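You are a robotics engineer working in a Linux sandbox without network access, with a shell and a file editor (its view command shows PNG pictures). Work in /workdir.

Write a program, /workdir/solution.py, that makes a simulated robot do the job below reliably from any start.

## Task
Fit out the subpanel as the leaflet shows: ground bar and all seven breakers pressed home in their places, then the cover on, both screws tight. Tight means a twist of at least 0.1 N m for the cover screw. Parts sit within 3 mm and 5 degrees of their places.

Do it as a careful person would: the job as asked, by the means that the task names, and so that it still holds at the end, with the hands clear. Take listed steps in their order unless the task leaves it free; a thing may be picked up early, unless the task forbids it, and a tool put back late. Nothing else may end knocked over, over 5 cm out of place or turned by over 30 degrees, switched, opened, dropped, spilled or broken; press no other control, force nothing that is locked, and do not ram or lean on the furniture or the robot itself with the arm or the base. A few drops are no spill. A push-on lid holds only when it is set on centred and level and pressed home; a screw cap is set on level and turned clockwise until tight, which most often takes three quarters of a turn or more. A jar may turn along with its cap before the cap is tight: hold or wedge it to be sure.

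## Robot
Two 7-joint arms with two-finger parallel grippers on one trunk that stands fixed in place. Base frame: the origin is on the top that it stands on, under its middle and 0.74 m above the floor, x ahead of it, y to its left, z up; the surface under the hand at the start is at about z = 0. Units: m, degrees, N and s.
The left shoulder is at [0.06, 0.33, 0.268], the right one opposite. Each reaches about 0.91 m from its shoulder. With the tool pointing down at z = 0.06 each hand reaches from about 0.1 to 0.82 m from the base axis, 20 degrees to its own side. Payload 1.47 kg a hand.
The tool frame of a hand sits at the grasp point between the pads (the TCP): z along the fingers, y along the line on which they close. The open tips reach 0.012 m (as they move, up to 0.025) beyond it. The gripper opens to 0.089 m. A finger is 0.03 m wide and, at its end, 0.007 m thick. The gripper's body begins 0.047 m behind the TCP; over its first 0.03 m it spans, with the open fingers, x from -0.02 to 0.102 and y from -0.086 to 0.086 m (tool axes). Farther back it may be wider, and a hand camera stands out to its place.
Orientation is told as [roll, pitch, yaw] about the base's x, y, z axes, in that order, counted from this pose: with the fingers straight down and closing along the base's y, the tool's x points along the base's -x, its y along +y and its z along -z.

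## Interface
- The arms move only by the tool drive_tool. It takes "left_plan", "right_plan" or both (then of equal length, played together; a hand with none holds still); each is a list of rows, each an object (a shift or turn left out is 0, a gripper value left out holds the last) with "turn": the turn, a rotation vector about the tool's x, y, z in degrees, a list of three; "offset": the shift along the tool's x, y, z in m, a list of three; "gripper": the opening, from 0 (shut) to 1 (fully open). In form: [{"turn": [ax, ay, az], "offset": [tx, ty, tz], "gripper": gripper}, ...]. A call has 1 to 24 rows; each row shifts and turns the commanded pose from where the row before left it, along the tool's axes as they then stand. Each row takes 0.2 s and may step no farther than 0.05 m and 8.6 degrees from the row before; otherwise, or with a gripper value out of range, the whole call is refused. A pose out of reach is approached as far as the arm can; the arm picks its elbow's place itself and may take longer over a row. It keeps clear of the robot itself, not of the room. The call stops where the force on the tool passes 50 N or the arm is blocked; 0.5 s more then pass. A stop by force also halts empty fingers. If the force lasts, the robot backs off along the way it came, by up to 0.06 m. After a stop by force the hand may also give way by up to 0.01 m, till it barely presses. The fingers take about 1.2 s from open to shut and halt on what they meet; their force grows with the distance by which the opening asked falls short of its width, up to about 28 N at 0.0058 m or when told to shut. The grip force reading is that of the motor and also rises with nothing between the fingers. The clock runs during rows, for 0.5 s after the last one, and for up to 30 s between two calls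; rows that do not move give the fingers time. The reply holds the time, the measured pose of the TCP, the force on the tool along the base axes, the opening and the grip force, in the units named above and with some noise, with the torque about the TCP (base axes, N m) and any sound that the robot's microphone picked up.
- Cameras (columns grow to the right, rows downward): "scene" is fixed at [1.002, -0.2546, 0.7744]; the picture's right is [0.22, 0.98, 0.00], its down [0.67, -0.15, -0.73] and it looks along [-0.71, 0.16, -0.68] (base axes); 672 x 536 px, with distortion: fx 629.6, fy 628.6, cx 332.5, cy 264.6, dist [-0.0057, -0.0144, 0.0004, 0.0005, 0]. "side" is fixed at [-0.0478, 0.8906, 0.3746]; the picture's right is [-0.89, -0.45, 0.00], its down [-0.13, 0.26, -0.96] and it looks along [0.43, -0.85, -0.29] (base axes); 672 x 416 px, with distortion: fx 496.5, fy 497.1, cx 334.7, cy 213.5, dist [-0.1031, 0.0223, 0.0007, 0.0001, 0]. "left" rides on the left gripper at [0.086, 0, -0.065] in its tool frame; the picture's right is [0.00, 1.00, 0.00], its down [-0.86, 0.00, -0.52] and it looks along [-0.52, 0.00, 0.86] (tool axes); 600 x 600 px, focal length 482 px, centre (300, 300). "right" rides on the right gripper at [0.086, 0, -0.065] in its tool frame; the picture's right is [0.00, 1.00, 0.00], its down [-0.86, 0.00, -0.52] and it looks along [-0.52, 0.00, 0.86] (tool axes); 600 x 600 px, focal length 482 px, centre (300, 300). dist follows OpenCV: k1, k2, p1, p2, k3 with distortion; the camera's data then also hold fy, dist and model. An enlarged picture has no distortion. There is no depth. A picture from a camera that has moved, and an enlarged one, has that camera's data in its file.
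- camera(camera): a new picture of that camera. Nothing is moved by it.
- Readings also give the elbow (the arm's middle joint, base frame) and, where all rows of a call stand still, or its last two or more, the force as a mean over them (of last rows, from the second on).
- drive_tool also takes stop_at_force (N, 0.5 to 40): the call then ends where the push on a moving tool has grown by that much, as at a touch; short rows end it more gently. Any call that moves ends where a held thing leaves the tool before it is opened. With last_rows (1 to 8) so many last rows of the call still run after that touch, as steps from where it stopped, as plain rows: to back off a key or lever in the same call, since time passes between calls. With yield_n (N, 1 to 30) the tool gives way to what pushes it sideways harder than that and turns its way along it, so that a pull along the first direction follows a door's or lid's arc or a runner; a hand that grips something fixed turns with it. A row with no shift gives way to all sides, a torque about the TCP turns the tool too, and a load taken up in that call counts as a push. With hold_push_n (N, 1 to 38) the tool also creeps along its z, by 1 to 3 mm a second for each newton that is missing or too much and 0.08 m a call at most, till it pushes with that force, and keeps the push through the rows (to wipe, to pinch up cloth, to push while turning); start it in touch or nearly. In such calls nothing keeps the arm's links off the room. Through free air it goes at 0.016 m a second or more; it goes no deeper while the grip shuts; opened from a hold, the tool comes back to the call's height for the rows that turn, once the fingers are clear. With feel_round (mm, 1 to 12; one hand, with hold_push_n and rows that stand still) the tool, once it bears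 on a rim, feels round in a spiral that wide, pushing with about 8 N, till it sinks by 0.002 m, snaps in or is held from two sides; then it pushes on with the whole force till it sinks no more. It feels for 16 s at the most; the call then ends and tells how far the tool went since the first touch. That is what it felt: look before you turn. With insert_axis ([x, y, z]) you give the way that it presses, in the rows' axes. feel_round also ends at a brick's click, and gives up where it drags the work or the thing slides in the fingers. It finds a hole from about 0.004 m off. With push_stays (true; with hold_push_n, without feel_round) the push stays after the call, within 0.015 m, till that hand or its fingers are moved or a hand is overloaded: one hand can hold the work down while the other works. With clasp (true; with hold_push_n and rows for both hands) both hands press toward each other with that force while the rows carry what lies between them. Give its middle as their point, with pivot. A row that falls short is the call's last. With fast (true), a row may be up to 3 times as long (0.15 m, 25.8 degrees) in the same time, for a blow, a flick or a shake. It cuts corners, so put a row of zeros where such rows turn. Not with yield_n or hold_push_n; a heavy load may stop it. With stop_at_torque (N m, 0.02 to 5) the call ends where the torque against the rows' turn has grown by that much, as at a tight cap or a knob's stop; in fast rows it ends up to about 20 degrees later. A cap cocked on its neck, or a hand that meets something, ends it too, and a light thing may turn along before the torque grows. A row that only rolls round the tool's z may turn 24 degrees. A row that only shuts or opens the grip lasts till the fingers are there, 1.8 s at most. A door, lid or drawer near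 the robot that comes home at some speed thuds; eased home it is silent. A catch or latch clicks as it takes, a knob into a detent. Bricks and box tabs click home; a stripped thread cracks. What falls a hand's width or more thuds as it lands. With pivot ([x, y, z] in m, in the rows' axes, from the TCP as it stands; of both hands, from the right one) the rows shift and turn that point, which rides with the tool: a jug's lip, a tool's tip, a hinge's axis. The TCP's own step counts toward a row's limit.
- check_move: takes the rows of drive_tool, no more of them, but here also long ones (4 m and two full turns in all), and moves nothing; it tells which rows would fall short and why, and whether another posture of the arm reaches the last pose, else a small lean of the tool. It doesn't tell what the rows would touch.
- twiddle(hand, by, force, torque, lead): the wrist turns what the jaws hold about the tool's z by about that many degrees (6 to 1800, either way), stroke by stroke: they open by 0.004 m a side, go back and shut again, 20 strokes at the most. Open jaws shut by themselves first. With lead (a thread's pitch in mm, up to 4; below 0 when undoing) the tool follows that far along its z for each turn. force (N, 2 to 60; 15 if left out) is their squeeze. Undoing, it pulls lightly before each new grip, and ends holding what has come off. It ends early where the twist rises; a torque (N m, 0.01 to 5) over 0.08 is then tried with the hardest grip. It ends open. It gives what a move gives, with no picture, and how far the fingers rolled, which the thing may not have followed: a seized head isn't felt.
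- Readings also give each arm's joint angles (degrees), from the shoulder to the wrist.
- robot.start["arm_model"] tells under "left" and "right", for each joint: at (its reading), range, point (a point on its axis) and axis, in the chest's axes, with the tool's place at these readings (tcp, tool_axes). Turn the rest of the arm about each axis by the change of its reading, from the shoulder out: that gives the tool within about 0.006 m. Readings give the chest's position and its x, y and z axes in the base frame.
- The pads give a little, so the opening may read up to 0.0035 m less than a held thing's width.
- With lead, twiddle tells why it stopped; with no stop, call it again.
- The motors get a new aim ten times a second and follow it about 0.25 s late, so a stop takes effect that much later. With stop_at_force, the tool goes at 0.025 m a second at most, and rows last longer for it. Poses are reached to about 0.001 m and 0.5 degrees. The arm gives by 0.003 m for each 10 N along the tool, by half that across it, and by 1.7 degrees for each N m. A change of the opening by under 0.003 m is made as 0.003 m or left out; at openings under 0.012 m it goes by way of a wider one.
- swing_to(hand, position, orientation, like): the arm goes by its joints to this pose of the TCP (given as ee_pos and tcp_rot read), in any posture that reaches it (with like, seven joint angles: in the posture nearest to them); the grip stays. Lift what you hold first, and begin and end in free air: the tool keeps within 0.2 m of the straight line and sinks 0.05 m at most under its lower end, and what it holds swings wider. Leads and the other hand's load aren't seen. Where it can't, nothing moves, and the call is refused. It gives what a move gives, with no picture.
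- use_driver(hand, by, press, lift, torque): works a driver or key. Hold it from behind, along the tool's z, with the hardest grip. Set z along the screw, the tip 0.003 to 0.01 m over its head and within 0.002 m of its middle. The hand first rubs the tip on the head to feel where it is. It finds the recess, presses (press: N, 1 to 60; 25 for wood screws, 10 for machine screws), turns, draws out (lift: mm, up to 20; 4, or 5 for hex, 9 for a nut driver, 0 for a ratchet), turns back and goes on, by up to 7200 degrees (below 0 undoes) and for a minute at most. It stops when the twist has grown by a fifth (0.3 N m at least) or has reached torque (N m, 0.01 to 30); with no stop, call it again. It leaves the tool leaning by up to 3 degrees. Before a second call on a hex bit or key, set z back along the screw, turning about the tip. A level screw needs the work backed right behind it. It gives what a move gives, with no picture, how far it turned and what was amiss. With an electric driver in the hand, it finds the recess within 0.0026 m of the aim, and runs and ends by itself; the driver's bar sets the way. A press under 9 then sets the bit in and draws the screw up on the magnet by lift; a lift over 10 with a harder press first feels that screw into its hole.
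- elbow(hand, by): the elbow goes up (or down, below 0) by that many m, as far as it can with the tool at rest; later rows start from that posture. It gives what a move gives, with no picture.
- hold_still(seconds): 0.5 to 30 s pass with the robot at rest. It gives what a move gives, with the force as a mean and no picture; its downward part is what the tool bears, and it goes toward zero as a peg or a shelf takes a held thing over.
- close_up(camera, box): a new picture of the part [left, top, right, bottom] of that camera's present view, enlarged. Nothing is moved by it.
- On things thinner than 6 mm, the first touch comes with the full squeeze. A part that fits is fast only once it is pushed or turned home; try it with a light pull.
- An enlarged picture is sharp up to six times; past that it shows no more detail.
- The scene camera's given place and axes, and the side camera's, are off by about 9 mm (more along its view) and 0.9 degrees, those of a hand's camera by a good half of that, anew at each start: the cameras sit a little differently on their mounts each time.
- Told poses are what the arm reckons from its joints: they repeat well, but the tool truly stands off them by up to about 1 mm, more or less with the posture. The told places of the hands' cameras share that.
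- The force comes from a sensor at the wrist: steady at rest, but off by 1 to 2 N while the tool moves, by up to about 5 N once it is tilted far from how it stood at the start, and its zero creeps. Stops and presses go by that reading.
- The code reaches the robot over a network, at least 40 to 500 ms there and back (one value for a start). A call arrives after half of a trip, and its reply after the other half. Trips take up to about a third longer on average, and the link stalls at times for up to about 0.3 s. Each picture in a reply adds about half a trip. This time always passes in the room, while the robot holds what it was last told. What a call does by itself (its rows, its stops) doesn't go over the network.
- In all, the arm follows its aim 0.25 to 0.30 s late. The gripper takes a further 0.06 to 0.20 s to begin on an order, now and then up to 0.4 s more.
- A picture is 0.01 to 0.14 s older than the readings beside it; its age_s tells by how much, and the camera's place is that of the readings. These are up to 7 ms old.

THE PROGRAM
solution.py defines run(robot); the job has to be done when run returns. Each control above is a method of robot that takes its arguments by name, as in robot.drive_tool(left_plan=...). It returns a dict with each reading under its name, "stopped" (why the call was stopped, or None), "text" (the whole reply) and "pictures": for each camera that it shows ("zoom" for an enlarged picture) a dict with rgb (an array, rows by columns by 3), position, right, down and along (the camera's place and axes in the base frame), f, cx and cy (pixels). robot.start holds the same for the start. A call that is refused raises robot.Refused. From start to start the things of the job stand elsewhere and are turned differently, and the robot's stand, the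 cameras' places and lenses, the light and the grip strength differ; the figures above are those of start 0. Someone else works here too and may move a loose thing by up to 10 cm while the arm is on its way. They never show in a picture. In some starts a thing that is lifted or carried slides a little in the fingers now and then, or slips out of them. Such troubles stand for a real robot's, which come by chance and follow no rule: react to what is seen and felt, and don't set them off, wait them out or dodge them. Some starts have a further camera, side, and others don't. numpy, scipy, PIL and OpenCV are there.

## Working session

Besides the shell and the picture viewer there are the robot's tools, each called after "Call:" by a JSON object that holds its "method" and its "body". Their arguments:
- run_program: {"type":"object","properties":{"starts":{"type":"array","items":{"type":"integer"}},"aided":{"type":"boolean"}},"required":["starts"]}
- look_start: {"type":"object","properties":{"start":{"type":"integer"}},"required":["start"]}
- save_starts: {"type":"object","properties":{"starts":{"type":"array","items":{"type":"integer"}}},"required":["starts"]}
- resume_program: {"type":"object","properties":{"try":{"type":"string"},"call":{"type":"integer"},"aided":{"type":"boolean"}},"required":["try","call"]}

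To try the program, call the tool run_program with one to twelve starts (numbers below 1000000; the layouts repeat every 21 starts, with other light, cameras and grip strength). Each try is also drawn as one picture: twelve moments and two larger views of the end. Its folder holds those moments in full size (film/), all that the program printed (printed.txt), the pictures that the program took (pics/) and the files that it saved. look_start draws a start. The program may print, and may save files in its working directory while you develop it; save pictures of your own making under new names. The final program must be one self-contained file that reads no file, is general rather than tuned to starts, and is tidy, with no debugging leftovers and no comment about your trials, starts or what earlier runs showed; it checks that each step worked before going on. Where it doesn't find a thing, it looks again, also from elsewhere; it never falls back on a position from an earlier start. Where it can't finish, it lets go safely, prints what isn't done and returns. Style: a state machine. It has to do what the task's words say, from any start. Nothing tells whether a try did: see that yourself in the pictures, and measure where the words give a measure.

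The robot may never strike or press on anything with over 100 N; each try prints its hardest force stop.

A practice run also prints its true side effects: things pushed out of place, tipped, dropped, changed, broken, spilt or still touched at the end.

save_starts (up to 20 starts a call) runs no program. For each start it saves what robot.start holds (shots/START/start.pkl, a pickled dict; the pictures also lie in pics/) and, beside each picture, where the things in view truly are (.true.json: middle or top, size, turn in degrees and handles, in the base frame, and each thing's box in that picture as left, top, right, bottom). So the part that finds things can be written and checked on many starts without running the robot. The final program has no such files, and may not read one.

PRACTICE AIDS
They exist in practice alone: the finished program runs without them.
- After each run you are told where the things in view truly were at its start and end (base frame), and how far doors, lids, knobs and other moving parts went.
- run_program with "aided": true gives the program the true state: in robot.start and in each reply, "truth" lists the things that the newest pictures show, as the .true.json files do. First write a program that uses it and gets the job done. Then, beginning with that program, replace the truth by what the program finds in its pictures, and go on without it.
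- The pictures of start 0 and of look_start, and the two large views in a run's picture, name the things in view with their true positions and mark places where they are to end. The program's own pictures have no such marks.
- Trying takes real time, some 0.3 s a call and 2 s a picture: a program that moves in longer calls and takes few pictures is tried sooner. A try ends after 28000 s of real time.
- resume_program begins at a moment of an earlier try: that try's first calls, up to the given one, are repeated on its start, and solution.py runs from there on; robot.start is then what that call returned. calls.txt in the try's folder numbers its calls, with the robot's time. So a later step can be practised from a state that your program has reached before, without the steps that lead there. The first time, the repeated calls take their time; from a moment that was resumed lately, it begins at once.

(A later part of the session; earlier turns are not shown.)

```bash
cd /workdir/dev; sed -n 175,316p src/20_shapes.py; cat src/59_survey.py
```

```text
        edges = [box_marks(box, spacing) for spacing in (4, 1.3)]
        super().__init__([box], [edges[0][edges[0][:, 4] != 0], edges[1][edges[1][:, 4] == 0]]
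                         + [circle_marks(0, y, 16.2, 3.3, 8) for y in np.linspace(-45, 45, 8)]
                         + [rectangle_marks(-3.1, 3.1, y - 3.1, y + 3.1, 0, 2) for y in (-40, 40)])

    def marks_from(self, eye):
        offset = eye - self.middle
        axis = np.argmax(np.abs(offset) * (1.0, 0.3, 1.0))
        level = self.bounds[int(offset[axis] > 0), axis]
        heads = 0.5 * MM if np.linalg.norm(offset) < 0.15 else 0.01 * MM      # they only show well from near by
        return self.marks[np.abs(self.marks[:, axis] - level) < heads]

    def evidence(self, shot, T, others):
        """The brass heads on its top are warmer than the gaps between them."""
        probes = apply(T, np.linspace((0, -45, 17), (0, 45, 17), 15) * MM)
        warmth = np.where(shot.sees(probes, Solids([(T, self.boxes), *others])), -shot.at(shot.cool, probes), np.nan)
        return np.nansum(np.clip(warmth[2:-1:2] - (warmth[1:-2:2] + warmth[3::2]) / 2, -0.1, 0.3) - 0.08)

    def lookalikes(self, T):
        rolled = [T @ shift(*self.middle) @ turn("y", roll) @ shift(*-self.middle) for roll in (0, 90, 180, 270)]
        lowest = [apply(other, corners_of(self.bounds))[:, 2].min() for other in rolled]
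        return [raised(other, lowest[0] - z) for other, z in zip(rolled, lowest)]


class BreakerShape(Shape):
    """A dark body, a coloured cap, a toggle to one side and a white dot on the shoulder below it."""

    twin = turn("z", 180)
    ups = ("+z", "+y", "-y", "+x", "-x")

    def __init__(self, poles):
        half, toggle = np.array([12.3, 6.0]) + 14.0 * (poles - 1)
        boxes = [box_mm(-37, 37, -half, half, 0, 45), box_mm(-20, 20, -half, half, 45, 59.8),
                 box_mm(-11.8, -4.2, -toggle, toggle, 59.8, 69.7)]
        self.dots = np.array([(-29, 28 * pole - 14 * (poles - 1), 45) for pole in range(poles)]) * MM
        super().__init__(boxes, [box_marks(box, spacing) for box, spacing in zip(boxes, (4, 3, 3))]
                         + [circle_marks(*dot / MM, 1.7, 6, 1) for dot in self.dots])

    def evidence(self, shot, T, others):
        """The toggle hides the colour of what is behind it, and the dot is bright."""
        blockers = Solids([(T, self.boxes[:2]), *others])
        toggle = corners_of(self.boxes[2] + [[2 * MM], [-2 * MM]])
        total = 0.0
        for probes, measure in ((toggle, lambda c: -np.ptp(c, axis=1) / 2), (self.dots, lambda c: c.mean(1) / 6)):
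            here, mirrored = apply(T, probes), apply(T @ self.twin, probes)
            seen = shot.sees(here, blockers) & shot.sees(mirrored, blockers)
            total += np.mean(seen * (measure(shot.at(shot.soft, here)) - measure(shot.at(shot.soft, mirrored))))
        return total / 2


SLOT_PITCH = 0.028
RIM_HEIGHT, COVER_HEIGHT = 0.058, 0.060
BOSSES = ((-0.0685, 0.1245), (0.0685, -0.1245))


def panel_shape():
    walls = [box_mm(-82, -79, -135, 135, 0, 58), box_mm(79, 82, -135, 135, 0, 58),
             box_mm(-82, 82, -135, -132, 0, 58), box_mm(-82, 82, 132, 135, 0, 58)]
    inner = [box_mm(-70, -54, -60, 60, 0, 30), box_mm(-40, -38, -113, 113, 0, 26),
             box_mm(38, 40, -113, 113, 0, 26), box_mm(-79, 79, -132, 132, 0, 3),
             box_mm(-11, 11, -158, 158, 0, 6), box_mm(-40, 40, -113, 113, 0, 11)]
    inner += [box_mm(11, 25, y - 1, y + 1, 0, 25) for y in range(-98, 99, 28)]
    marks = [rectangle_marks(-82, 82, -135, 135, 58, 8), rectangle_marks(-79, 79, -132, 132, 58, 8, -1)]
    for x, y in np.array(BOSSES) / MM:
        inner.append(box_mm(x - 6, x + 6, y - 6, y + 6, 0, 58))
        marks += [circle_marks(x, y, 58, 7.9, 12, 1), circle_marks(x, y, 58, 2.1, 16, -1)]
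    marks += [circle_marks(-62, y, 38, 2.1, 8, 1) for y in (-40, 40)]
    marks += [rectangle_marks(47.3, 60.0, y - 6.15, y + 6.15, 3.5, 5, 1) for y in np.arange(-98, 99, 28)]
    return Shape(walls + inner, marks)


class CoverShape(Shape):
    """A plate with a window and two holes, a label on one side and a knob on the other."""

    steepest = 50

    def __init__(self):
        half = np.array([box_mm(21.7, 86, -120.4, 139, 0, 2), box_mm(21.7, 64.4, -139, -119, 0, 2),
                         box_mm(72.6, 86, -139, -119, 0, 2), box_mm(63, 74, -139, -128.6, 0, 2),
                         box_mm(-23, 23, -139, -112.5, 0, 2)])
        knob = box_mm(38.4, 51.4, -27.3, 27.3, 2, 21)
        marks = [rectangle_marks(-86, 86, -139, 139, 2, 8), rectangle_marks(-21.7, 21.7, -112.5, 112.5, 2, 8),
                 rectangle_marks(-57, -28.8, -112.3, 112.3, 2, 8, 1), box_marks(knob, 5)]
        marks += [rectangle_marks(x - 4.1, x + 4.1, y - 4.1, y + 4.1, 2, 1.6) for x, y in np.array(BOSSES) / MM]
        super().__init__([*half, *np.sort(half * (-1, -1, 1), axis=1), knob], marks)

    def lookalikes(self, T):
        return [T, T @ turn("z", 180)]


class LeafletShape(Shape):
    """A leaning board on a foot. Its frame lies in its lower edge, z up the face and x into it."""

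    def __init__(self):
        super().__init__([box_mm(0, 4, -210, 210, 0, 304), box_mm(0, 60, -210, 210, 0, 290)])

    def resting(self, up, x=0.0, y=0.0, yaw=0.0):
        return shift(x, y) @ turn("z", yaw) @ turn("y", 29.8)


SHAPES = {
    "panel": panel_shape(),
    "leaflet": LeafletShape(),
    "block": Shape([box_mm(-45, 45, -16, 16, 0, 14)]),
    "cover": CoverShape(),
    "screw": ScrewShape(),
    "driver": DriverShape(),
    "bar": BarShape(),
    "red": BreakerShape(2),
    "yellow": BreakerShape(1),
    "blue": BreakerShape(1),
    "green": BreakerShape(1),
}

OPEN = 0.0889
CAMERA_MOUNT = pose(np.array([[0, 1, 0], [-0.8567, 0, -0.5158], [-0.5158, 0, 0.8567]]).T, (0.086, 0, -0.065))
CAMERA_LEAN = 31.05      # degrees between the camera's axis and the tool's


def tip_reach(opening):
    """How far the finger tips reach beyond the TCP: the fingers swing on 55 mm links."""
    return float(np.sqrt(0.055 ** 2 - (opening / 2 - 0.009) ** 2) - 0.0299)


def finger_boxes(opening):
    """Pairs of boxes, from the tips back to the knuckles."""
    w, tip = opening / 2 / MM, tip_reach(opening) / MM
    right = [box_mm(-15, 15, w, w + 7, tip - 7.5, tip), box_mm(-15, 15, w, w + 14, tip - 42, tip - 7.5),
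             box_mm(-16, 16, w, w + 23, tip - 50, tip - 42), box_mm(-16, 16, w - 5, w + 33, tip - 58, tip - 50),
             box_mm(-17, 17, 10, w + 45, -95, tip - 58)]
    return np.array([side for box in right for side in (box, box[::-1] * (0, -1, 0) + box * (1, 0, 1))])


HAND_BODY = np.array([box_mm(-26, 26, -48, 48, -77, -47), box_mm(-38, 38, -52, 52, -155, -77),
                      box_mm(-56, -20, -20, 20, -118, -70), box_mm(68, 104, -17, 17, -92, -52),
                      box_mm(30, 75, -6, 6, -128, -80), box_mm(-40, 40, -42, 42, -215, -155)])


def hand_boxes(opening):
    return np.vstack([finger_boxes(opening), HAND_BODY])


# ------------------------------------------------------------------------------------------------
# Looking round
# ------------------------------------------------------------------------------------------------

def go_and_see(hands, target, away, **options):
    """Bring the camera that gets there best to a view of the target. Gives its hand, or None."""
    for hand in hands:
        if hand.opening < 0.07:
            hand.grip(OPEN)
    views = [(*hand.viewpoint(np.asarray(target, float), away, **options), hand) for hand in hands]
    for cost, posture, hand in sorted(views, key=lambda view: view[0]):
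        with contextlib.suppress(Refusal):
            if np.isfinite(cost):
                hand.travel(posture)
                return hand
    return None


def view_of(hands, target, away, **options):
    """The same, from farther off if need be."""
    return go_and_see(hands, target, away, **options) or go_and_see(hands, target, away + 0.1, **options)


def views_round(hands, target, away, span=None):
    """Up to three pictures of a place from well apart; with a `span`, enlarged to that width."""
    shots, yaws = [], np.arange(0, 360, 30)
    for slanting in (True, True, True, False):
        options = {"slants": (25, 15, 35), "yaws": yaws} if slanting else {"slants": (0, -15, 45)}
        hand = len(shots) < 3 and view_of(hands, target, away, **options)
        if hand:
            shots.append(hand.look(target, span) if span else hand.look())
            yaws = yaws[np.cos(np.radians(yaws + 90 - heading(hand.tool[:3, 1]))) < 0.3]
    return shots


class Survey:
    """Pictures of the work area, each taken where most is still unseen, beginning near `first`."""

    def __init__(self, world, hands, first=None):
        self.world, self.hands, self.shots = world, hands, []
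        low, high = world.work_area()
        grid = np.mgrid[low[0]:high[0]:0.03, low[1]:high[1]:0.03].reshape(2, -1).T
        self.points = np.c_[grid, np.full(len(grid), 4 * MM)]
        self.near = np.abs(grid[:, None] - grid).max(-1) < 0.2
        self.need = np.ones(len(grid))
        if first is not None:
            self.need += 20 * (np.linalg.norm(grid - first[:2], axis=1) < 0.13)

    def extend(self):
        """Take the next picture. False once there is no more to see."""
        blockers = Solids(self.world.blockers())
        above = self.points + np.arange(0, 0.27, 0.03)[:, None, None] * (0, 0, 1)
        self.need[blockers.gap_to_points(above).min(0) < 8 * MM] = 0
        while True:
            gain = self.near @ self.need
            if gain.max() < 6:
                return False
            group = self.near[gain.argmax()] & (self.need > 0)
            target = np.average(self.points[group], axis=0, weights=self.need[group])
            self.need[group] *= 0.4
            hand = go_and_see(self.hands, target, 0.45, wanted=self.points[group])
            if hand:
                self.shots.append(hand.look())
                self.need[self.shots[-1].sees(self.points, blockers, 25)] = 0
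                return True


CALIBRATION_VIEWS = (((0, 0, 0), 0.40, 180, 0), ((0, -0.07, 0), 0.36, 200, -10), ((-0.015, 0.06, 0), 0.34, 180, 25),
                     ((0, 0, 0), 0.36, 90, -5), ((0, 0, 0), 0.34, -100, 35))       # target, distance, yaw, slant


def views_of_panel(hand):
    """Pictures of the panel from different sides, slants and distances."""
    panel, shots = hand.world.panel.T, []
    ahead = heading(panel[:3, 3] - hand.arm.shoulder)
    for target, away, yaw, slant in CALIBRATION_VIEWS:
        if go_and_see([hand], apply(panel, target), away, slants=slant + np.array([0, 12, -12, 24]),
                      yaws=ahead + yaw + np.array([0, 15, -15])):
            shots.append(hand.look())
    return shots
```

```bash
cd /workdir/dev; sed -n 1,190p src/42_search.py; cat src/43_hunt.py
```

```text
# ------------------------------------------------------------------------------------------------
# Searching pictures for things
# ------------------------------------------------------------------------------------------------

class TopView:
    """A level grid over an area ([low, high] in x and y), onto which pictures are laid."""

    def __init__(self, area, height, cell):
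        self.origin, self.cell = np.r_[area[0], height], cell
        self.size = tuple(np.round((np.asarray(area[1]) - area[0]) / cell).astype(int).tolist())

    def points(self, columns, rows):
        return self.origin + self.cell * np.stack([columns, rows, 0 * rows], -1)

    def lay(self, shot, image, blockers):
        """The image on the grid, and where on it no blocker is in front or behind."""
        camera = shot.camera
        lens = np.array([[shot.focal, 0, shot.centre[0] - 0.5], [0, shot.focal, shot.centre[1] - 0.5], [0, 0, 1]])
        grid = np.array([(self.cell, 0, 0), (0, self.cell, 0), self.origin - camera[:3, 3]]).T
        image = blurred(image, 0.4 * self.cell * shot.focal / max(camera[2, 3] - self.origin[2], 0.1))
        laid = cv2.warpPerspective(image, lens @ camera[:3, :3].T @ grid, self.size,
                                   flags=cv2.INTER_LINEAR | cv2.WARP_INVERSE_MAP, borderMode=cv2.BORDER_REPLICATE)
        stride = max(4 * MM / self.cell, 1.0)
        probes = self.points(*np.meshgrid(*(np.linspace(0, n - 1, int(n / stride)) for n in self.size)))
        pixels = shot.project(probes)
        seen = shot.inside(pixels, 4)
        seen[seen] = shot.sees(shot.on_level(pixels[seen], 0.5 * MM), blockers)
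        return laid, cv2.resize(seen.astype(np.float32), self.size) > 0.9


def screw_outline():
    """Its ends count most, as they tell a screw from a piece of a screwdriver's shaft."""
    corner = np.array([(-12, -2.5), (8, -2.5), (7.7, -5.2), (12, -5.2), (12, 5.2), (7.7, 5.2), (8, 2.5), (-12, 2.5)])
    corner = np.c_[corner, np.full(8, 5.5)] * MM
    spacings = np.array([2, 1, 2, 1.2, 2, 1, 2, 0.6]) * MM
    return np.vstack([line_marks(a, b, spacing, np.cross((0, 0, 1), b - a) / np.linalg.norm(b - a))
                      for a, b, spacing in zip(corner, np.roll(corner, -1, 0), spacings)])


class Outline(NamedTuple):
    """How a kind of thing is told from above."""
    marks: np.ndarray       # its level edges, with the way to the side where `feature` is higher
    cell: float
    yaws: range
    least: float            # the score from which a match counts
    lies: tuple = ()        # (axis upward, added yaw) of the poses that are then fitted and compared
    feature: str = "cool"


OUTLINES = {
    "panel": Outline(rectangle_marks(-82, 82, -135, 135, 58, 10, 1), 5 * MM, range(0, 180, 3), 0.6),
    "cover": Outline(np.vstack([rectangle_marks(-86, 86, -139, 139, 2, 10, 1),
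                                rectangle_marks(-21.7, 21.7, -112.5, 112.5, 2, 10, -1)]), 5 * MM, range(0, 180, 3), 0.45,
                     (("+z", 0), ("+z", 180))),
    "bar": Outline(rectangle_marks(-7, 7, -55, 55, 13, 4, 1), 2.5 * MM, range(0, 180, 4), 0.65,
                   (("+z", 0), ("-z", 0), ("+x", 0), ("-x", 0))),
    "screw": Outline(screw_outline(), 1.2 * MM, range(0, 360, 10), 0.6),
    "leaflet": Outline(line_marks((0, -0.21, 0), (0, 0.21, 0), 8 * MM, (1, 0, 0)), 5 * MM, range(-30, 31), 0.75),
    "block": Outline(np.vstack([rectangle_marks(-45, 45, -16, 16, 14, 5, 1), circle_marks(-22, 0, 14, 3.5, 12, -1),
                                circle_marks(22, 0, 14, 3.5, 12, -1)]), 2 * MM, range(0, 180, 5), 0.55, (), "bright"),
}


def match_outline(outline, shots, area, blockers, count):
    """The best places, as (score, x, y, yaw), where the pictures show this outline."""
    marks, cell = outline.marks, outline.cell
    reach = int(np.linalg.norm(marks[:, :2], axis=1).max() / cell) + 2
    view = TopView(area + [[-reach * cell], [reach * cell]], marks[0, 2], cell)
    total, views = 0, 0
    for shot in shots:
        laid, seen = view.lay(shot, getattr(shot, outline.feature), blockers)
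        slope = np.dstack(np.gradient(blurred(laid, 0.7))[::-1])
        total += seen[..., None] * slope / np.sqrt((slope ** 2).sum(-1, keepdims=True) + 0.03 ** 2)
        views += seen[..., None]
    field = (total / np.maximum(views, 1)).astype(np.float32)
    best, best_yaw = -1.0, 0
    for yaw in outline.yaws:
        spin = turn("z", yaw)[:2, :2].T
        columns, rows = np.round(marks[:, :2] @ spin / cell).astype(int).T + reach
        kernel = np.zeros((2 * reach + 1, 2 * reach + 1, 2), np.float32)
        np.add.at(kernel, (rows, columns), marks[:, 6:8] @ spin / len(marks))
        score = cv2.matchTemplate(field, kernel, cv2.TM_CCORR)
        best, best_yaw = np.maximum(score, best), np.where(score > best, yaw, best_yaw)
    found = []
    while len(found) < count and best.max() > outline.least:
        row, column = np.unravel_index(best.argmax(), best.shape)
        x, y, _ = view.points(column + reach, row + reach)
        found.append((float(best[row, column]), x, y, float(best_yaw[row, column])))
        cv2.circle(best, (int(column), int(row)), reach, -1.0, -1)
    return found


def ramp(value, width):
    return np.clip(value / width, -1, 1)


def breaker_evidence(shot, colour):
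    """For each pixel, from -1 to 1: is it a breaker's dark body, and is it a cap of this colour?"""
    red, green, blue = np.moveaxis(shot.level, -1, 0)
    tests = {"red": (red - green - 0.55, 0.5 - green + blue), "yellow": (2 * green - red - blue - 0.45, red - green + 0.1),
             "blue": (blue - red - 0.38, blue - green - 0.12), "green": (green - red - 0.22, green - blue - 0.1)}
    cap = ramp(np.minimum(*tests[colour]), 0.1)
    body = ramp(shot.inky - np.percentile(shot.inky[::4, ::4], 25) - 0.75, 0.35)
    return np.dstack([np.minimum(body, -cap), cap])


def silhouette(shape, T, shot, view, origin, size):
    """Where a breaker's dark parts and its cap would show on a patch of the grid."""
    mask = np.zeros((size, size, 2), np.float32)
    corners = shot.on_level(shot.project(apply(T, corners_of(shape.boxes))), view.origin[2])
    corners = np.round(16 * ((corners - view.origin)[..., :2] / view.cell - origin)).astype(np.int32)
    eye_height = (shot.camera[:3, 3] - T[:3, 3]) @ T[:3, 2]
    for k in np.argsort(-np.abs(np.clip(eye_height, *shape.boxes[:, :, 2].T) - eye_height)):
        cv2.fillConvexPoly(mask, cv2.convexHull(corners[k]), (0, 1) if k == 1 else (1, 0), shift=4)
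    return mask


def agreement(colour, T, shots, blockers):
    """From -1 to 1: how well the pictures' colours bear out a breaker at this pose."""
    shape = SHAPES[colour]
    middle = apply(T, shape.middle)
    view = TopView(middle[:2] + [[-0.07], [0.07]], middle[2], 1 * MM)
    total, area = np.zeros(2), np.zeros(2)
    for shot in shots:
        laid, seen = view.lay(shot, breaker_evidence(shot, colour), blockers)
        mask = silhouette(shape, T, shot, view, 0, len(laid)) * seen[..., None]
        total += (mask * laid).sum((0, 1))
        area += mask.sum((0, 1))
    return total / np.maximum(area, 300)


def rough_breakers(colour, cap, shot, blockers, count=3):
    """The resting poses that best explain the colours round a cap seen at this place."""
    shape, size, slack = SHAPES[colour], 72, 6
    view = TopView(cap[:2] + [[-0.084], [0.084]], cap[2], 2 * MM)
    laid, seen = view.lay(shot, breaker_evidence(shot, colour), blockers)
    laid = laid * seen[..., None] * np.float32((1, 3))
    found = []
    for up, yaws in (("-y", 360), ("+z", 180), ("+x", 360)):
        lies = []
        for yaw in range(0, yaws, 10):
            T = shape.resting(up, yaw=yaw)
            centre = apply(T, shape.boxes[1].mean(0))
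            T = shift(*shot.on_level(shot.project(cap), centre[2]) - centre) @ T
            scores = cv2.matchTemplate(laid, silhouette(shape, T, shot, view, slack, size), cv2.TM_CCORR)
            _, score, _, place = cv2.minMaxLoc(scores)
            lies.append((score, shift(*(np.array(place) - slack) * view.cell) @ T))
        found += [lie for k, lie in enumerate(lies) if lie[0] >= max(lies[k - 1][0], lies[(k + 1) % len(lies)][0])]
    return [T for _, T in sorted(found, key=lambda lie: -lie[0])[:count]]


def find_breakers(colour, shots, area, others):
    """The poses of the breakers of this colour that rest in the area."""
    shape, blockers = SHAPES[colour], Solids(others)
    view = TopView(area, 0.025, 2 * MM)
    caps = []
    for shot in shots:
        laid, seen = view.lay(shot, breaker_evidence(shot, colour)[..., 1], blockers)
        _, _, stats, centres = cv2.connectedComponentsWithStats(np.uint8(seen & (laid > 0)))
        caps += [(view.points(*centre), shot) for cells, centre in zip(stats[1:, 4], centres[1:]) if 60 < cells < 1500]
    found = []
    for cap, shot in sorted(caps, key=lambda c: np.linalg.norm(c[1].project(c[0]) - c[1].size / 2)):
        if Solids([(T, shape.boxes) for T in found]).hide(shot.on_level(shot.project(cap[None]), 0), shot.camera[:3, 3])[0]:
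            continue
        witnesses = [s for s in shots if s.sees(cap[None], blockers)[0]]
        fits = [fit(shape, T, witnesses, others=others, radii=NEAR) for T in rough_breakers(colour, cap, shot, blockers)]
        T, share = max(fits, key=lambda result: result[1])
        colours = agreement(colour, T, witnesses, blockers)
        if share + colours.min() / 2 > 0.62:
            found.append(T)
    return found


def search(kind, shots, area, others, count=1):
    """The things of this kind that the pictures show in the area, the clearest first."""
    shape, outline = SHAPES[kind], OUTLINES.get(kind)
    poses = find_breakers(kind, shots, area, others) if kind in BREAKERS else []
    if outline:
        for _, x, y, yaw in match_outline(outline, shots, area, Solids(others), count + 2 * bool(outline.lies)):
            lies = [shape.resting(up, x, y, yaw + more) for up, more in outline.lies]
            T, share = best_fit(shape, lies, shots, others) if lies else (shape.resting("+z", x, y, yaw), 1.0)
            if share > outline.least:
                poses.append(T)
    things = [Thing(kind, T) for T in poses[:count]]
    for thing in things:
        thing.settle(shots, others)
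    return things


# ------------------------------------------------------------------------------------------------
# Finding a thing that may lie in any way, from several sides
# ------------------------------------------------------------------------------------------------

def box_skin(box, spacing, tone, weight=1.0):
    """Rows of [point, normal times area, tone] spread over the faces of a box."""
    size = box[1] - box[0]
    counts = np.ceil(size / (spacing * MM)).astype(int)
    rows = []
    for axis, side in itertools.product(range(3), (0, 1)):
        shares = [[side] if k == axis else (np.arange(count) + 0.5) / count for k, count in enumerate(counts)]
        points = box[0] + np.array(list(itertools.product(*shares))) * size
        facing = np.eye(3)[axis] * (2 * side - 1) * weight * size.prod() / size[axis] / len(points)
        rows.append(np.c_[points, np.tile(np.r_[facing, tone], (len(points), 1))])
    return np.vstack(rows)


def rod_skin(radius, low, high, rings, tone=0):
    """The same for an upright cylinder (mm)."""
    rows = []
    for angle, ring in itertools.product(np.arange(8) * np.pi / 4, np.arange(rings) + 0.5):
        outward = np.array((np.cos(angle + ring), np.sin(angle + ring), 0))
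        area = np.pi * radius / 4 * (high - low) / rings
        rows.append(np.r_[radius * outward + (0, 0, low + ring / rings * (high - low)), area * MM * outward, tone / MM])
        rows += [np.r_[0.8 * radius * outward + (0, 0, z), 0, 0, way * np.pi * radius ** 2 / 8 * MM, tone / MM]
                 for z, way in ((low, -1), (high, 1)) if ring < 1]
    return np.array(rows) * MM


def skin_of(kind):
    """Points on a thing's surface. Tone 0 is that of its most telling colour."""
    boxes = SHAPES[kind].boxes
    if kind in BREAKERS:
        return np.vstack([box_skin(boxes[0], 15, 1, 0.35), box_skin(boxes[1], 8, 0), box_skin(boxes[2], 10, 1)])
    if kind == "screw":
        return np.vstack([rod_skin(2.7, 0, 20, 8), rod_skin(5.4, 20, 23.8, 2)])
    if kind == "driver":
        return np.vstack([rod_skin(12, 105, 126, 4), rod_skin(14.5, 130, 188, 6, 1), rod_skin(15, 192, 204, 3)])
    if kind == "bar":
        return box_skin(boxes[0], 6, 0)
    return np.vstack([box_skin(box, 30, 0) for box in boxes[:-1]] + [box_skin(boxes[-1], 10, 1, 3)])


def tones_of(kind, shot, per_mm):
    """For each pixel and tone, from -1 to 1: does the picture show it?"""
    if kind in BREAKERS:
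        return breaker_evidence(shot, kind)[..., ::-1]
    if kind == "driver":
        red, green, blue = np.moveaxis(shot.level, -1, 0)
        glow = red - green + (red - np.percentile(red[::4, ::4], 75)) / 4       # wood in shade is as warm, but darker
        orange = ramp(np.minimum(glow - 0.32, green - blue - 0.25), 0.1)
        return np.dstack([orange, np.minimum(breaker_evidence(shot, "red")[..., 0], -orange)])
    dark_from, cool_from = (1.9, 0.14) if kind == "screw" else (1.2, 0.2)
    dark = ramp(shot.inky - np.percentile(shot.inky[::4, ::4], 25) - dark_from, 0.35)
    cool = ramp(shot.cool - np.percentile(shot.cool[::4, ::4], 15) - cool_from, 0.6 * cool_from)
    grey = np.minimum(cool, -dark)

    def standing_out(measure, within):
        return measure - np.maximum(blurred(measure, within * per_mm), -0.5) - 0.5

    if kind == "bar":           # in the panel's shade it is dark, yet lighter than what is round it
        lighter = ramp(blurred(shot.bright, 0.5 * per_mm) - blurred(shot.bright, 10 * per_mm) - 0.05, 0.1)
        grey = np.maximum(standing_out(grey, 14), np.minimum(lighter, cool))
    elif kind == "screw":       # its glints tell it from the grey cover, and from a speck of paint
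        glints = blurred(np.abs(blurred(shot.bright, 0.3 * per_mm) - blurred(shot.bright, 1.2 * per_mm)), per_mm)
        grey = standing_out(np.minimum(grey, ramp(glints - 0.025, 0.015)), 5)
    return np.dstack([grey, dark])


def orange_spot(shots, area, blockers):
    """The place where these pictures show most of the screwdriver's colour; the middle of the area counts most."""
    view = TopView(area, 0.02, 4 * MM)
    laid, seen = np.float32([view.lay(shot, tones_of("driver", shot, 1)[..., 0], blockers) for shot in shots]).swapaxes(0, 1)
    orange = (seen * (laid > 0.5)).sum(0) / np.maximum(seen.sum(0), 1)
    away = np.linalg.norm(view.points(*np.meshgrid(*map(np.arange, view.size)))[..., :2] - area.mean(0), axis=2)
    return view.points(*cv2.minMaxLoc(blurred(orange, 3) * np.exp(-(away / 0.35) ** 2))[3])


def directions(count):
    """Unit vectors spread evenly over the sphere."""
    z, angle = np.linspace(-1, 1, count + 2)[1:-1], np.arange(count) * np.pi * (3 - 5 ** 0.5)
    return np.c_[np.sqrt(1 - z ** 2) * np.cos(angle), np.sqrt(1 - z ** 2) * np.sin(angle), z]


SIGHTS = directions(400)


@functools.cache
def probes_of(kind):
    """A thing's skin, and for each of the SIGHTS the share of each of its points and the edge marks in view."""
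    shape, skin = SHAPES[kind], skin_of(kind)
    own, areas, marks = Solids([(np.eye(4), shape.boxes)]), [], []
    for sight in SIGHTS:
        areas.append(np.maximum(skin[:, 3:6] @ sight, 0) * ~own.hide(skin[:, :3], sight))
        shown = shape.marks_from(shape.middle + 0.3 * sight)
        shown = shown[~own.hide(shown[:, :3], sight), :6]
        marks.append(shown[np.linspace(0, len(shown) - 1, 90).astype(int)])
    areas = np.array(areas) / np.sum(areas, axis=1).mean()
    return np.float32(skin[areas.any(0)]), np.float32(areas[:, areas.any(0)]), np.float32(marks)


class Witness:
    """A picture, made ready to rate many poses of one kind of thing at once."""

    def __init__(self, kind, shot, place, *known):
        self.kind, self.shot, self.camera = kind, shot, shot.camera
        self.per_mm = shot.focal * MM / np.linalg.norm(place - self.camera[:3, 3])
        rays = shot.rays(np.dstack(np.meshgrid(*((np.arange(150) + 0.5) * size / 150 for size in shot.size))))
        depth = np.min([np.full((150, 150), 9), *(solids.first_hit(self.camera[:3, 3], rays) for solids in known)], axis=0)
        self.depth = cv2.resize(np.float32(depth), tuple(shot.size.tolist()), interpolation=cv2.INTER_NEAREST)
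        self.tones = np.ascontiguousarray(tones_of(kind, shot, self.per_mm), np.float32)
        level = blurred(shot.level, max(0.3 * self.per_mm, 0.5))
        across, down = np.gradient(level, axis=1), np.gradient(level, axis=0)
        strength = (across ** 2 + down ** 2).sum(-1, keepdims=True) + 3 * (0.025 / max(self.per_mm / 2, 1)) ** 2
        self.edges = np.dstack([(across ** 2 - down ** 2).sum(-1), 2 * (across * down).sum(-1)]) / strength
        self.focus(1.0)

    def focus(self, blur):
        """Blur the picture's measures by this many mm."""
        self.soft_tones = blurred(self.tones, 0.5 * blur * self.per_mm)
        edges = blurred(self.edges, 0.5 * blur * self.per_mm) * np.sqrt(max(blur, 1))
        self.soft_edges = np.dstack([edges, np.ones_like(edges[..., 0])]).astype(np.float32)

    def lookup(self, image, local):
        """The image at points given in the camera's frame; zero where something known hides them."""
        pixels = local[..., :2] / np.maximum(local[..., 2:], 0.01) * self.shot.focal + self.shot.centre
        seen = self.shot.inside(pixels) & (sample(self.depth, pixels) > local[..., 2] - 4 * MM)
        return sample(image, pixels) * seen[..., None]

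    def rate(self, poses):
        """For each pose: how well the colours bear it out, how well the edges do, and how much of it is in view."""
        skin, areas, marks = probes_of(self.kind)
        T = np.float32(inverse(self.camera) @ poses)
        turned, moved = T[:, :3, :3].transpose(0, 2, 1), T[:, None, :3, 3]
        sight = ((-(turned @ T[:, :3, 3:])[..., 0] - SHAPES[self.kind].middle) @ SIGHTS.T).argmax(1)
        tones = self.lookup(self.soft_tones, skin[:, :3] @ turned + moved)
        colours = np.where(skin[:, 6] == 0, tones[..., 0], tones[..., 1]) * areas[sight]
        points, along = marks[sight, :, :3] @ turned + moved, marks[sight, :, 3:] @ turned
        u, v = np.moveaxis(along[..., :2] * points[..., 2:] - points[..., :2] * along[..., 2:], -1, 0)
        edges = self.lookup(self.soft_edges, points)
        aligned = (edges[..., 0] * (v * v - u * u) - edges[..., 1] * 2 * u * v) / (u * u + v * v + 1e-4)
        return np.c_[colours.sum(1), aligned.mean(1), edges[..., 2].mean(1)]


def held_screw(shot, T):
    """The pose of a screw in the fingers. One picture doesn't tell its distance, so it is sought across the view."""
    middle = pose(shot.tool[:3, :3], apply(T, SHAPES["screw"].middle))
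    witness = Witness("screw", shot, middle[:3, 3])
    witness.focus(0.4)
    across = np.cross((0, 1, 0), apply(inverse(middle), shot.camera[:3, 3]))
    across /= np.linalg.norm(across)
    slides, sides, tilts = np.mgrid[-7:7.1:0.2, -1:1.1:0.25, -12:13:4].reshape(3, -1)
    steps = np.tile(np.eye(4), (len(slides), 1, 1))
    steps[:, :3, :3] = Rotation.from_rotvec(np.outer(tilts, (0, 1, 0)), degrees=True).as_matrix()
    steps[:, :3, 3] = (np.outer(slides, across) + np.outer(sides, (0, 1, 0))) * MM
    poses = middle @ steps @ inverse(middle) @ T
    scores = witness.rate(poses)[:, 1] - 0.004 * np.abs(slides) - 0.01 * np.abs(tilts)
    return poses[scores.argmax()] if scores.max() > 0.42 else T


def screw_height(shots, panels, seat):
    """How far a screw stands above its seat, or None if the hole is empty. Each picture has its own pose of the panel."""
    steps, total = np.mgrid[-1:1.1:0.25, -1:1.1:0.25, -0.5:11:0.5].reshape(3, -1).T, 0
    for shot, panel in zip(shots, panels):
        poses = np.tile(panel[0] @ seat, (len(steps), 1, 1))
        witness = Witness("screw", shot, poses[0, :3, 3] + (0, 0, 0.025), Solids([panel]), shot.robot)
        witness.focus(0.4)
        poses[:, :3, 3] += steps * MM
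        total += witness.rate(poses)
    scores = total[:, 1] / np.maximum(total[:, 2], 0.3) - 0.03 * np.hypot(*steps[:, :2].T)
    return steps[scores.argmax(), 2] * MM if scores.max() > 0.38 else None


LEAST_RATING = {"screw": (0.33, 0.34), "bar": (0.15, 0.6), "cover": (0.0, 0.5), "driver": (0.3, 0.55)}        # of colours and of edges
FLAT = np.array((1, 1, 0, 0, 0, 1))     # the steps that leave a thing lying as it does


class Hunt:
    """A random search of an area for the pose of a thing that several pictures bear out best."""

    def __init__(self, kind, shots, area, robot, things):
        self.kind, self.shape, self.dice = kind, SHAPES[kind], np.random.default_rng(0)
        self.skin, self.area, self.shots, self.others = probes_of(kind)[0], area, shots, robot + things
        self.witnesses = [Witness(kind, shot, np.r_[area.mean(0), 0.03], Solids(self.others), shot.robot) for shot in shots]
        self.ground = TopView(area + [[-self.shape.radius], [self.shape.radius]], 1.0, 1.5 * MM)
        above = self.ground.points(*np.meshgrid(*map(np.arange, self.ground.size)))
        self.heights = np.float32(np.maximum(1 - Solids(things).first_hit(above, np.broadcast_to((0, 0, -1), above.shape)), 0))

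    def level_under(self, points):
        """The height of the bench, or of what is known to stand on it."""
        return sample(self.heights, (points[..., :2] - self.ground.origin[:2]) / self.ground.cell + 0.5)

    def rate(self, poses):
        points = self.skin[:, :3] @ poses[:, :3, :3].transpose(0, 2, 1) + poses[:, None, :3, 3]
        sunk = np.clip((self.level_under(points) - points[..., 2]) / (4 * MM) - 0.5, 0, 1).mean(1)
        return np.mean([witness.rate(poses)[:, :2].sum(1) for witness in self.witnesses], axis=0) - 3 * sunk

    def telling_points(self, poses):
        """For each pose, the way from its origin to some point of the telling colour."""
        return np.einsum("nij,nj->ni", poses[:, :3, :3], self.dice.choice(self.skin[self.skin[:, 6] == 0, :3], len(poses)))

    def anyhow(self, count=20000):
        """Poses, turned at random, that have a point of the telling colour where most pictures show that."""
        places = self.dice.uniform(np.r_[self.area[0], 0], np.r_[self.area[1], 0.05], (400, 1000, 3))
        places[..., 2] *= min(self.shape.radius / 0.03, 2.0)
        places[..., 2] += self.level_under(places)
        votes = np.mean([witness.lookup(witness.tones, apply(inverse(witness.camera), places))[..., 0]
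                         for witness in self.witnesses], axis=0)
        chance = np.exp(7 * votes.ravel().astype(float))
        angles = self.dice.uniform((0, np.cos(np.radians(self.shape.steepest)), 0), (2 * np.pi, 1, 2 * np.pi), (count, 3))
        angles[:, 1] = np.arccos(angles[:, 1])
        poses = np.tile(np.eye(4), (count, 1, 1))
        poses[:, :3, :3] = Rotation.from_euler("ZYZ", angles).as_matrix()
        poses[:, :3, 3] = self.dice.choice(places.reshape(-1, 3), count, p=chance / chance.sum()) - self.telling_points(poses)
        return poses

    def climb(self, poses, free=1):
        """Let the poses take random steps uphill, ever fewer of them on ever sharper pictures. Gives the best."""
        size = min(self.shape.radius / 0.05, 1.5)
        for count, blur, rounds in ((600, 8, 12), (250, 4, 25), (80, 2, 50), (25, 1, 80)):
            for witness in self.witnesses:
                witness.focus(blur * size)
            scores = np.concatenate([self.rate(poses[k:k + 2000]) for k in range(0, len(poses), 2000)])
            best = np.argsort(-scores)[:count]
            poses, scores, count = poses[best], scores[best], len(best)
            for _ in range(rounds):
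                steps = self.dice.normal(size=(count, 6)) * self.dice.uniform(0.1, 1, (count, 1)) ** 2 * free * blur * size * MM
                pivots, tried = self.telling_points(poses), poses.copy()
                spins = Rotation.from_rotvec(3 * steps[:, 3:] / self.shape.radius).as_matrix()
                tried[:, :3, :3] = spins @ poses[:, :3, :3]
                tried[:, :3, 3] += 1.5 * steps[:, :3] + pivots - np.einsum("nij,nj->ni", spins, pivots)
                rated = self.rate(tried)
                better = rated > scores
                poses[better], scores[better] = tried[better], rated[better]
        return self.shape.plain(poses[scores.argmax()])

    def polish(self, T, free=1):
        """The best pose near this one, or None if the pictures don't bear that out."""
        T = self.climb(np.repeat(self.shape.lookalikes(T) if free is not FLAT else [T], 20, axis=0), free)
        if self.kind != "screw":
            sigma = spread(4, 4, 4, 5, 5, 5) * np.maximum(free, 0.01)
            T = fit(self.shape, T, self.shots, sigma, radii=WIDE if self.kind == "cover" else NEAR, others=self.others)[0]
        colours, edges, views = self.support(T)
        least = LEAST_RATING.get(self.kind, (0.48, 0.5))
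        return T if colours > least[0] and edges > least[1] and views > 0.4 * min(len(self.shots), 3) else None

    def support(self, T):
        """How well colours and edges bear out this pose, and in how many pictures it is in view."""
        for witness in self.witnesses:
            witness.focus(min(self.shape.radius / 0.05, 1.0))
        poses = np.array([T @ shift(z=z) for z in (0, -0.02, 0.02)])
        (colours, edges, views), *beyond = sum(witness.rate(poses) for witness in self.witnesses)
        if self.kind == "screw":        # a piece of a screwdriver's shaft would go on at one end
            colours -= max(beyond[0][0], beyond[1][0])
        return colours / max(views, 0.1), edges / max(views, 0.1), views

    def find(self):
        """The thing, or None. If it nearly rests on something level, it is taken to do so."""
        attempts = (self.polish(self.climb(self.anyhow())) for _ in range(3))
        T = next((T for T in attempts if T is not None), None)
        if T is None:
            return None
        thing = Thing(self.kind, T)
        rest = raised(self.shape.settled(T), float(self.level_under(apply(T, self.skin[None, :, :3])).max()))
        if np.abs(apply(rest, self.skin[:, :3]) - apply(T, self.skin[:, :3])).max() < (5 if self.kind == "driver" else 1.9) * MM:
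            thing.T = rest if self.kind == "screw" else best_fit(self.shape, self.shape.lookalikes(rest), self.shots, self.others)[0]
        thing.settle(self.shots, self.others)
        return thing
```

```bash
cd /workdir/dev; grep -n '.\{121,\}' src/*.py | sed 's/^src\/\(..\)[a-z_]*\.py/\1/'
```

```text
20:86:            return self.resting(up, *apply(T, self.middle)[:2], heading((spin[0, 0] + spin[1, 1], spin[1, 0] - spin[0, 1])))
20:107:    PROFILE = np.array([(0, 0.8), (4, 2.7), (15, 3), (103.4, 3), (103.5, 7), (105.5, 10.5), (109.5, 12.7), (113.5, 13.1),
42:53:                                rectangle_marks(-21.7, 21.7, -112.5, 112.5, 2, 10, -1)]), 5 * MM, range(0, 180, 3), 0.45,
42:101:    tests = {"red": (red - green - 0.55, 0.5 - green + blue), "yellow": (2 * green - red - blue - 0.45, red - green + 0.1),
42:164:        if Solids([(T, shape.boxes) for T in found]).hide(shot.on_level(shot.project(cap[None]), 0), shot.camera[:3, 3])[0]:
42:167:        fits = [fit(shape, T, witnesses, others=others, radii=NEAR) for T in rough_breakers(colour, cap, shot, blockers)]
43:73:    laid, seen = np.float32([view.lay(shot, tones_of("driver", shot, 1)[..., 0], blockers) for shot in shots]).swapaxes(0, 1)
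43:109:        depth = np.min([np.full((150, 150), 9), *(solids.first_hit(self.camera[:3, 3], rays) for solids in known)], axis=0)
43:162:    """How far a screw stands above its seat, or None if the hole is empty. Each picture has its own pose of the panel."""
43:174:LEAST_RATING = {"screw": (0.33, 0.34), "bar": (0.15, 0.6), "cover": (0.0, 0.5), "driver": (0.3, 0.55)}        # of colours and of edges
43:184:        self.witnesses = [Witness(kind, shot, np.r_[area.mean(0), 0.03], Solids(self.others), shot.robot) for shot in shots]
43:187:        self.heights = np.float32(np.maximum(1 - Solids(things).first_hit(above, np.broadcast_to((0, 0, -1), above.shape)), 0))
43:200:        return np.einsum("nij,nj->ni", poses[:, :3, :3], self.dice.choice(self.skin[self.skin[:, 6] == 0, :3], len(poses)))
43:210:        angles = self.dice.uniform((0, np.cos(np.radians(self.shape.steepest)), 0), (2 * np.pi, 1, 2 * np.pi), (count, 3))
43:214:        poses[:, :3, 3] = self.dice.choice(places.reshape(-1, 3), count, p=chance / chance.sum()) - self.telling_points(poses)
43:227:                steps = self.dice.normal(size=(count, 6)) * self.dice.uniform(0.1, 1, (count, 1)) ** 2 * free * blur * size * MM
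43:242:            T = fit(self.shape, T, self.shots, sigma, radii=WIDE if self.kind == "cover" else NEAR, others=self.others)[0]
43:265:        if np.abs(apply(rest, self.skin[:, :3]) - apply(T, self.skin[:, :3])).max() < (5 if self.kind == "driver" else 1.9) * MM:
43:266:            thing.T = rest if self.kind == "screw" else best_fit(self.shape, self.shape.lookalikes(rest), self.shots, self.others)[0]
45:46:        """From 0 to 1: how likely a thing that slips at these places is to bounce off the bench or into the neighbouring work."""
45:53:        grid = [np.array((x, y, 0.02)) for x in np.linspace(low[0], high[0], 3) for y in np.linspace(low[1], high[1], 4)]
48:74:    """Grasps askew round the whole screw, which comes to lie between the fingers as it will. They only serve to move it."""
48:105:    for z, width, depths, cost in ((139, 32, (16, 9, 6, 3.5), 0), (176, 32, (16, 9, 6, 3.5), 0), (73, 6, (5, 2.5), 1), (55, 6, (5, 2.5), 2.5)):
48:109:            for grasp in pinches("y", width, (0, 0, z), [slant - 86.4], [depth], cost + abs(slant) / 40 + 0.4 * max(9 - depth, 0)):
48:120:        return scoops((0, 10, 20, 30, 45, 60, 75, 85), ((0, 20), (4, 13), (4, 20), (8, 13), (8, 19), (13, 9), (13, 13), (20, 6)), 3.0)
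50:28:        self.snaps += any(line.startswith("heard") and ("snap" in line or "click" in line) for line in reply["text"].splitlines())
50:35:    return [{"offset": move[:3, 3].tolist(), "turn": Rotation.from_matrix(move[:3, :3]).as_rotvec(degrees=True).tolist()}
50:89:            if "fall short" in self.link.call("check_move", **{f"{self.name}_plan": rows_through(path[::stride])})["text"]:
55:55:        With `then`, the arm also has to get from there to these poses. A `flipped` wrist reaches nearer to the shoulder.
55:102:            drawn_in[:, :3, 3] = np.clip(drawn_in[:, :3, 3], *self.world.panel.T[:3, 3] + [(-0.12, -0.35, 0.16), (0.06, 0.27, 0.27)])
56:108:        telling = shot.hand is self or thing.kind != "driver"       # a view from aside leaves the oval handle's distance open
56:109:        for slides, good_enough, needed in ((SLIDES * telling, 0.75, max(share + 0.12, 0.55)), (SLIPS, least, least + 0.03)):
56:121:        """See, by its own camera or the viewer's, how the load sits in the fingers. Gives the picture if it does show that."""
56:131:        """The tool's pose that has the load on a frame's z axis, at this height and turned on clockwise by these degrees."""
58:34:            for (grasp, seat), strain, q, gap in zip(options, strains, postures, gaps) if np.isfinite(strain) and gap > 0]
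58:111:    cost = np.array([grasp.cost for grasp in grasps])[choice] + 5 * places[:, 2, 3] + 2 * ((aside < 0.19) | (aside > 0.42))
58:143:    cost = 4 * np.linalg.norm(spots - hand.tool[:3, 3], axis=1) + 60 * np.maximum(0.09 + shape.radius - room.gap_to_points(spots), 0)
60:29:         *(Step("screw", f"{which} screw in its hole", "seat_screw", shift(*at, 0.04), 0.028, ANY_YAW) for which, at in SCREWS),
60:30:         *(Step("driver", f"{which} screw tight", "find_tip", shift(*at, 0.06), 0.022, ANY_YAW) for which, at in SCREWS)]
60:37:CLOSE_LOOKS = {"cover": (0.38, None, 0.16), "screw": (0.2, 0.09, 0.03), "driver": (0.28, None, 0.16)}     # distance, span, reach
60:110:                for _, x, y, yaw in match_outline(OUTLINES["panel"], [shot], middle + np.array([[-0.06], [0.06]]), blockers, 1):
60:172:        neighbours = [thing for thing in world.loose if thing is not self.target and thing.kind not in ("screw", "block")
60:174:        gone = [thing for thing in neighbours if world.share_in_view(thing, shot) > 0.7 and not self.confirm(thing, shot)]
60:194:        self.target = min(things, key=lambda thing: min((plan.cost for plan in self.pick_plans(thing, [])), default=np.inf))
60:203:        for makeshift, flipped, good_enough in ((False, False, 6), (False, True, 9), (True, False, 14), (True, True, 0)):
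60:270:            T = thing.T if hidden else world.hunt(thing.kind, [shot], thing.middle, 0.02, without=thing).polish(thing.T, FLAT)
60:282:            self.steps.append(Step("driver", "screwdriver back in its place", "put_back", inverse(world.panel.T) @ T, holds=holds))
60:411:        beside_hole, touching = (inward @ raised(target, height) for height in (self.step.clear, COVER_HEIGHT - self.step.seat[2, 3]))
60:424:        """Feel it into its hole, and let it go from higher up, so that the fingers are clear when the thread takes it."""
60:471:        """The best plan to point straight down at a place, from this height above it. Its `seat` is the tool's pose there."""
60:475:            plans += [Plan(cost + 0.3 * q[6] ** 2, hand, None, q, target) for cost, target, q in zip(costs, targets, postures)]
60:480:        top = self.world.panel.T @ self.step.seat @ (shift(0.006, 0, 0.0175) if self.step.kind == "bar" else shift(0.014, 0, 0.060))
60:482:        self.seating = self.reach_down(raised(top, tip_reach(0)), (0, 180), APPROACH, f"press the {self.target.name} home")
60:510:        off = min((inverse(seat @ turn("z", yaw)) @ thing.T for yaw in step.yaws), key=lambda T: angle_between(T, np.eye(4)))
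60:529:        return screw_height(shots, [(self.panel_in([shot], screw), self.world.panel.shape.boxes) for shot in shots], step.seat)
60:575:                self.steps.insert(0, next(step for step in STEPS if step.kind == "screw" and distance(step.seat, self.step.seat) < 0.03))
60:588:        stopped = hand.spin(self.bore, hand.held[2, 3] - self.bore[2, 3], degrees, step, hold_push_n=10.0, stop_at_torque=TWIST)
```

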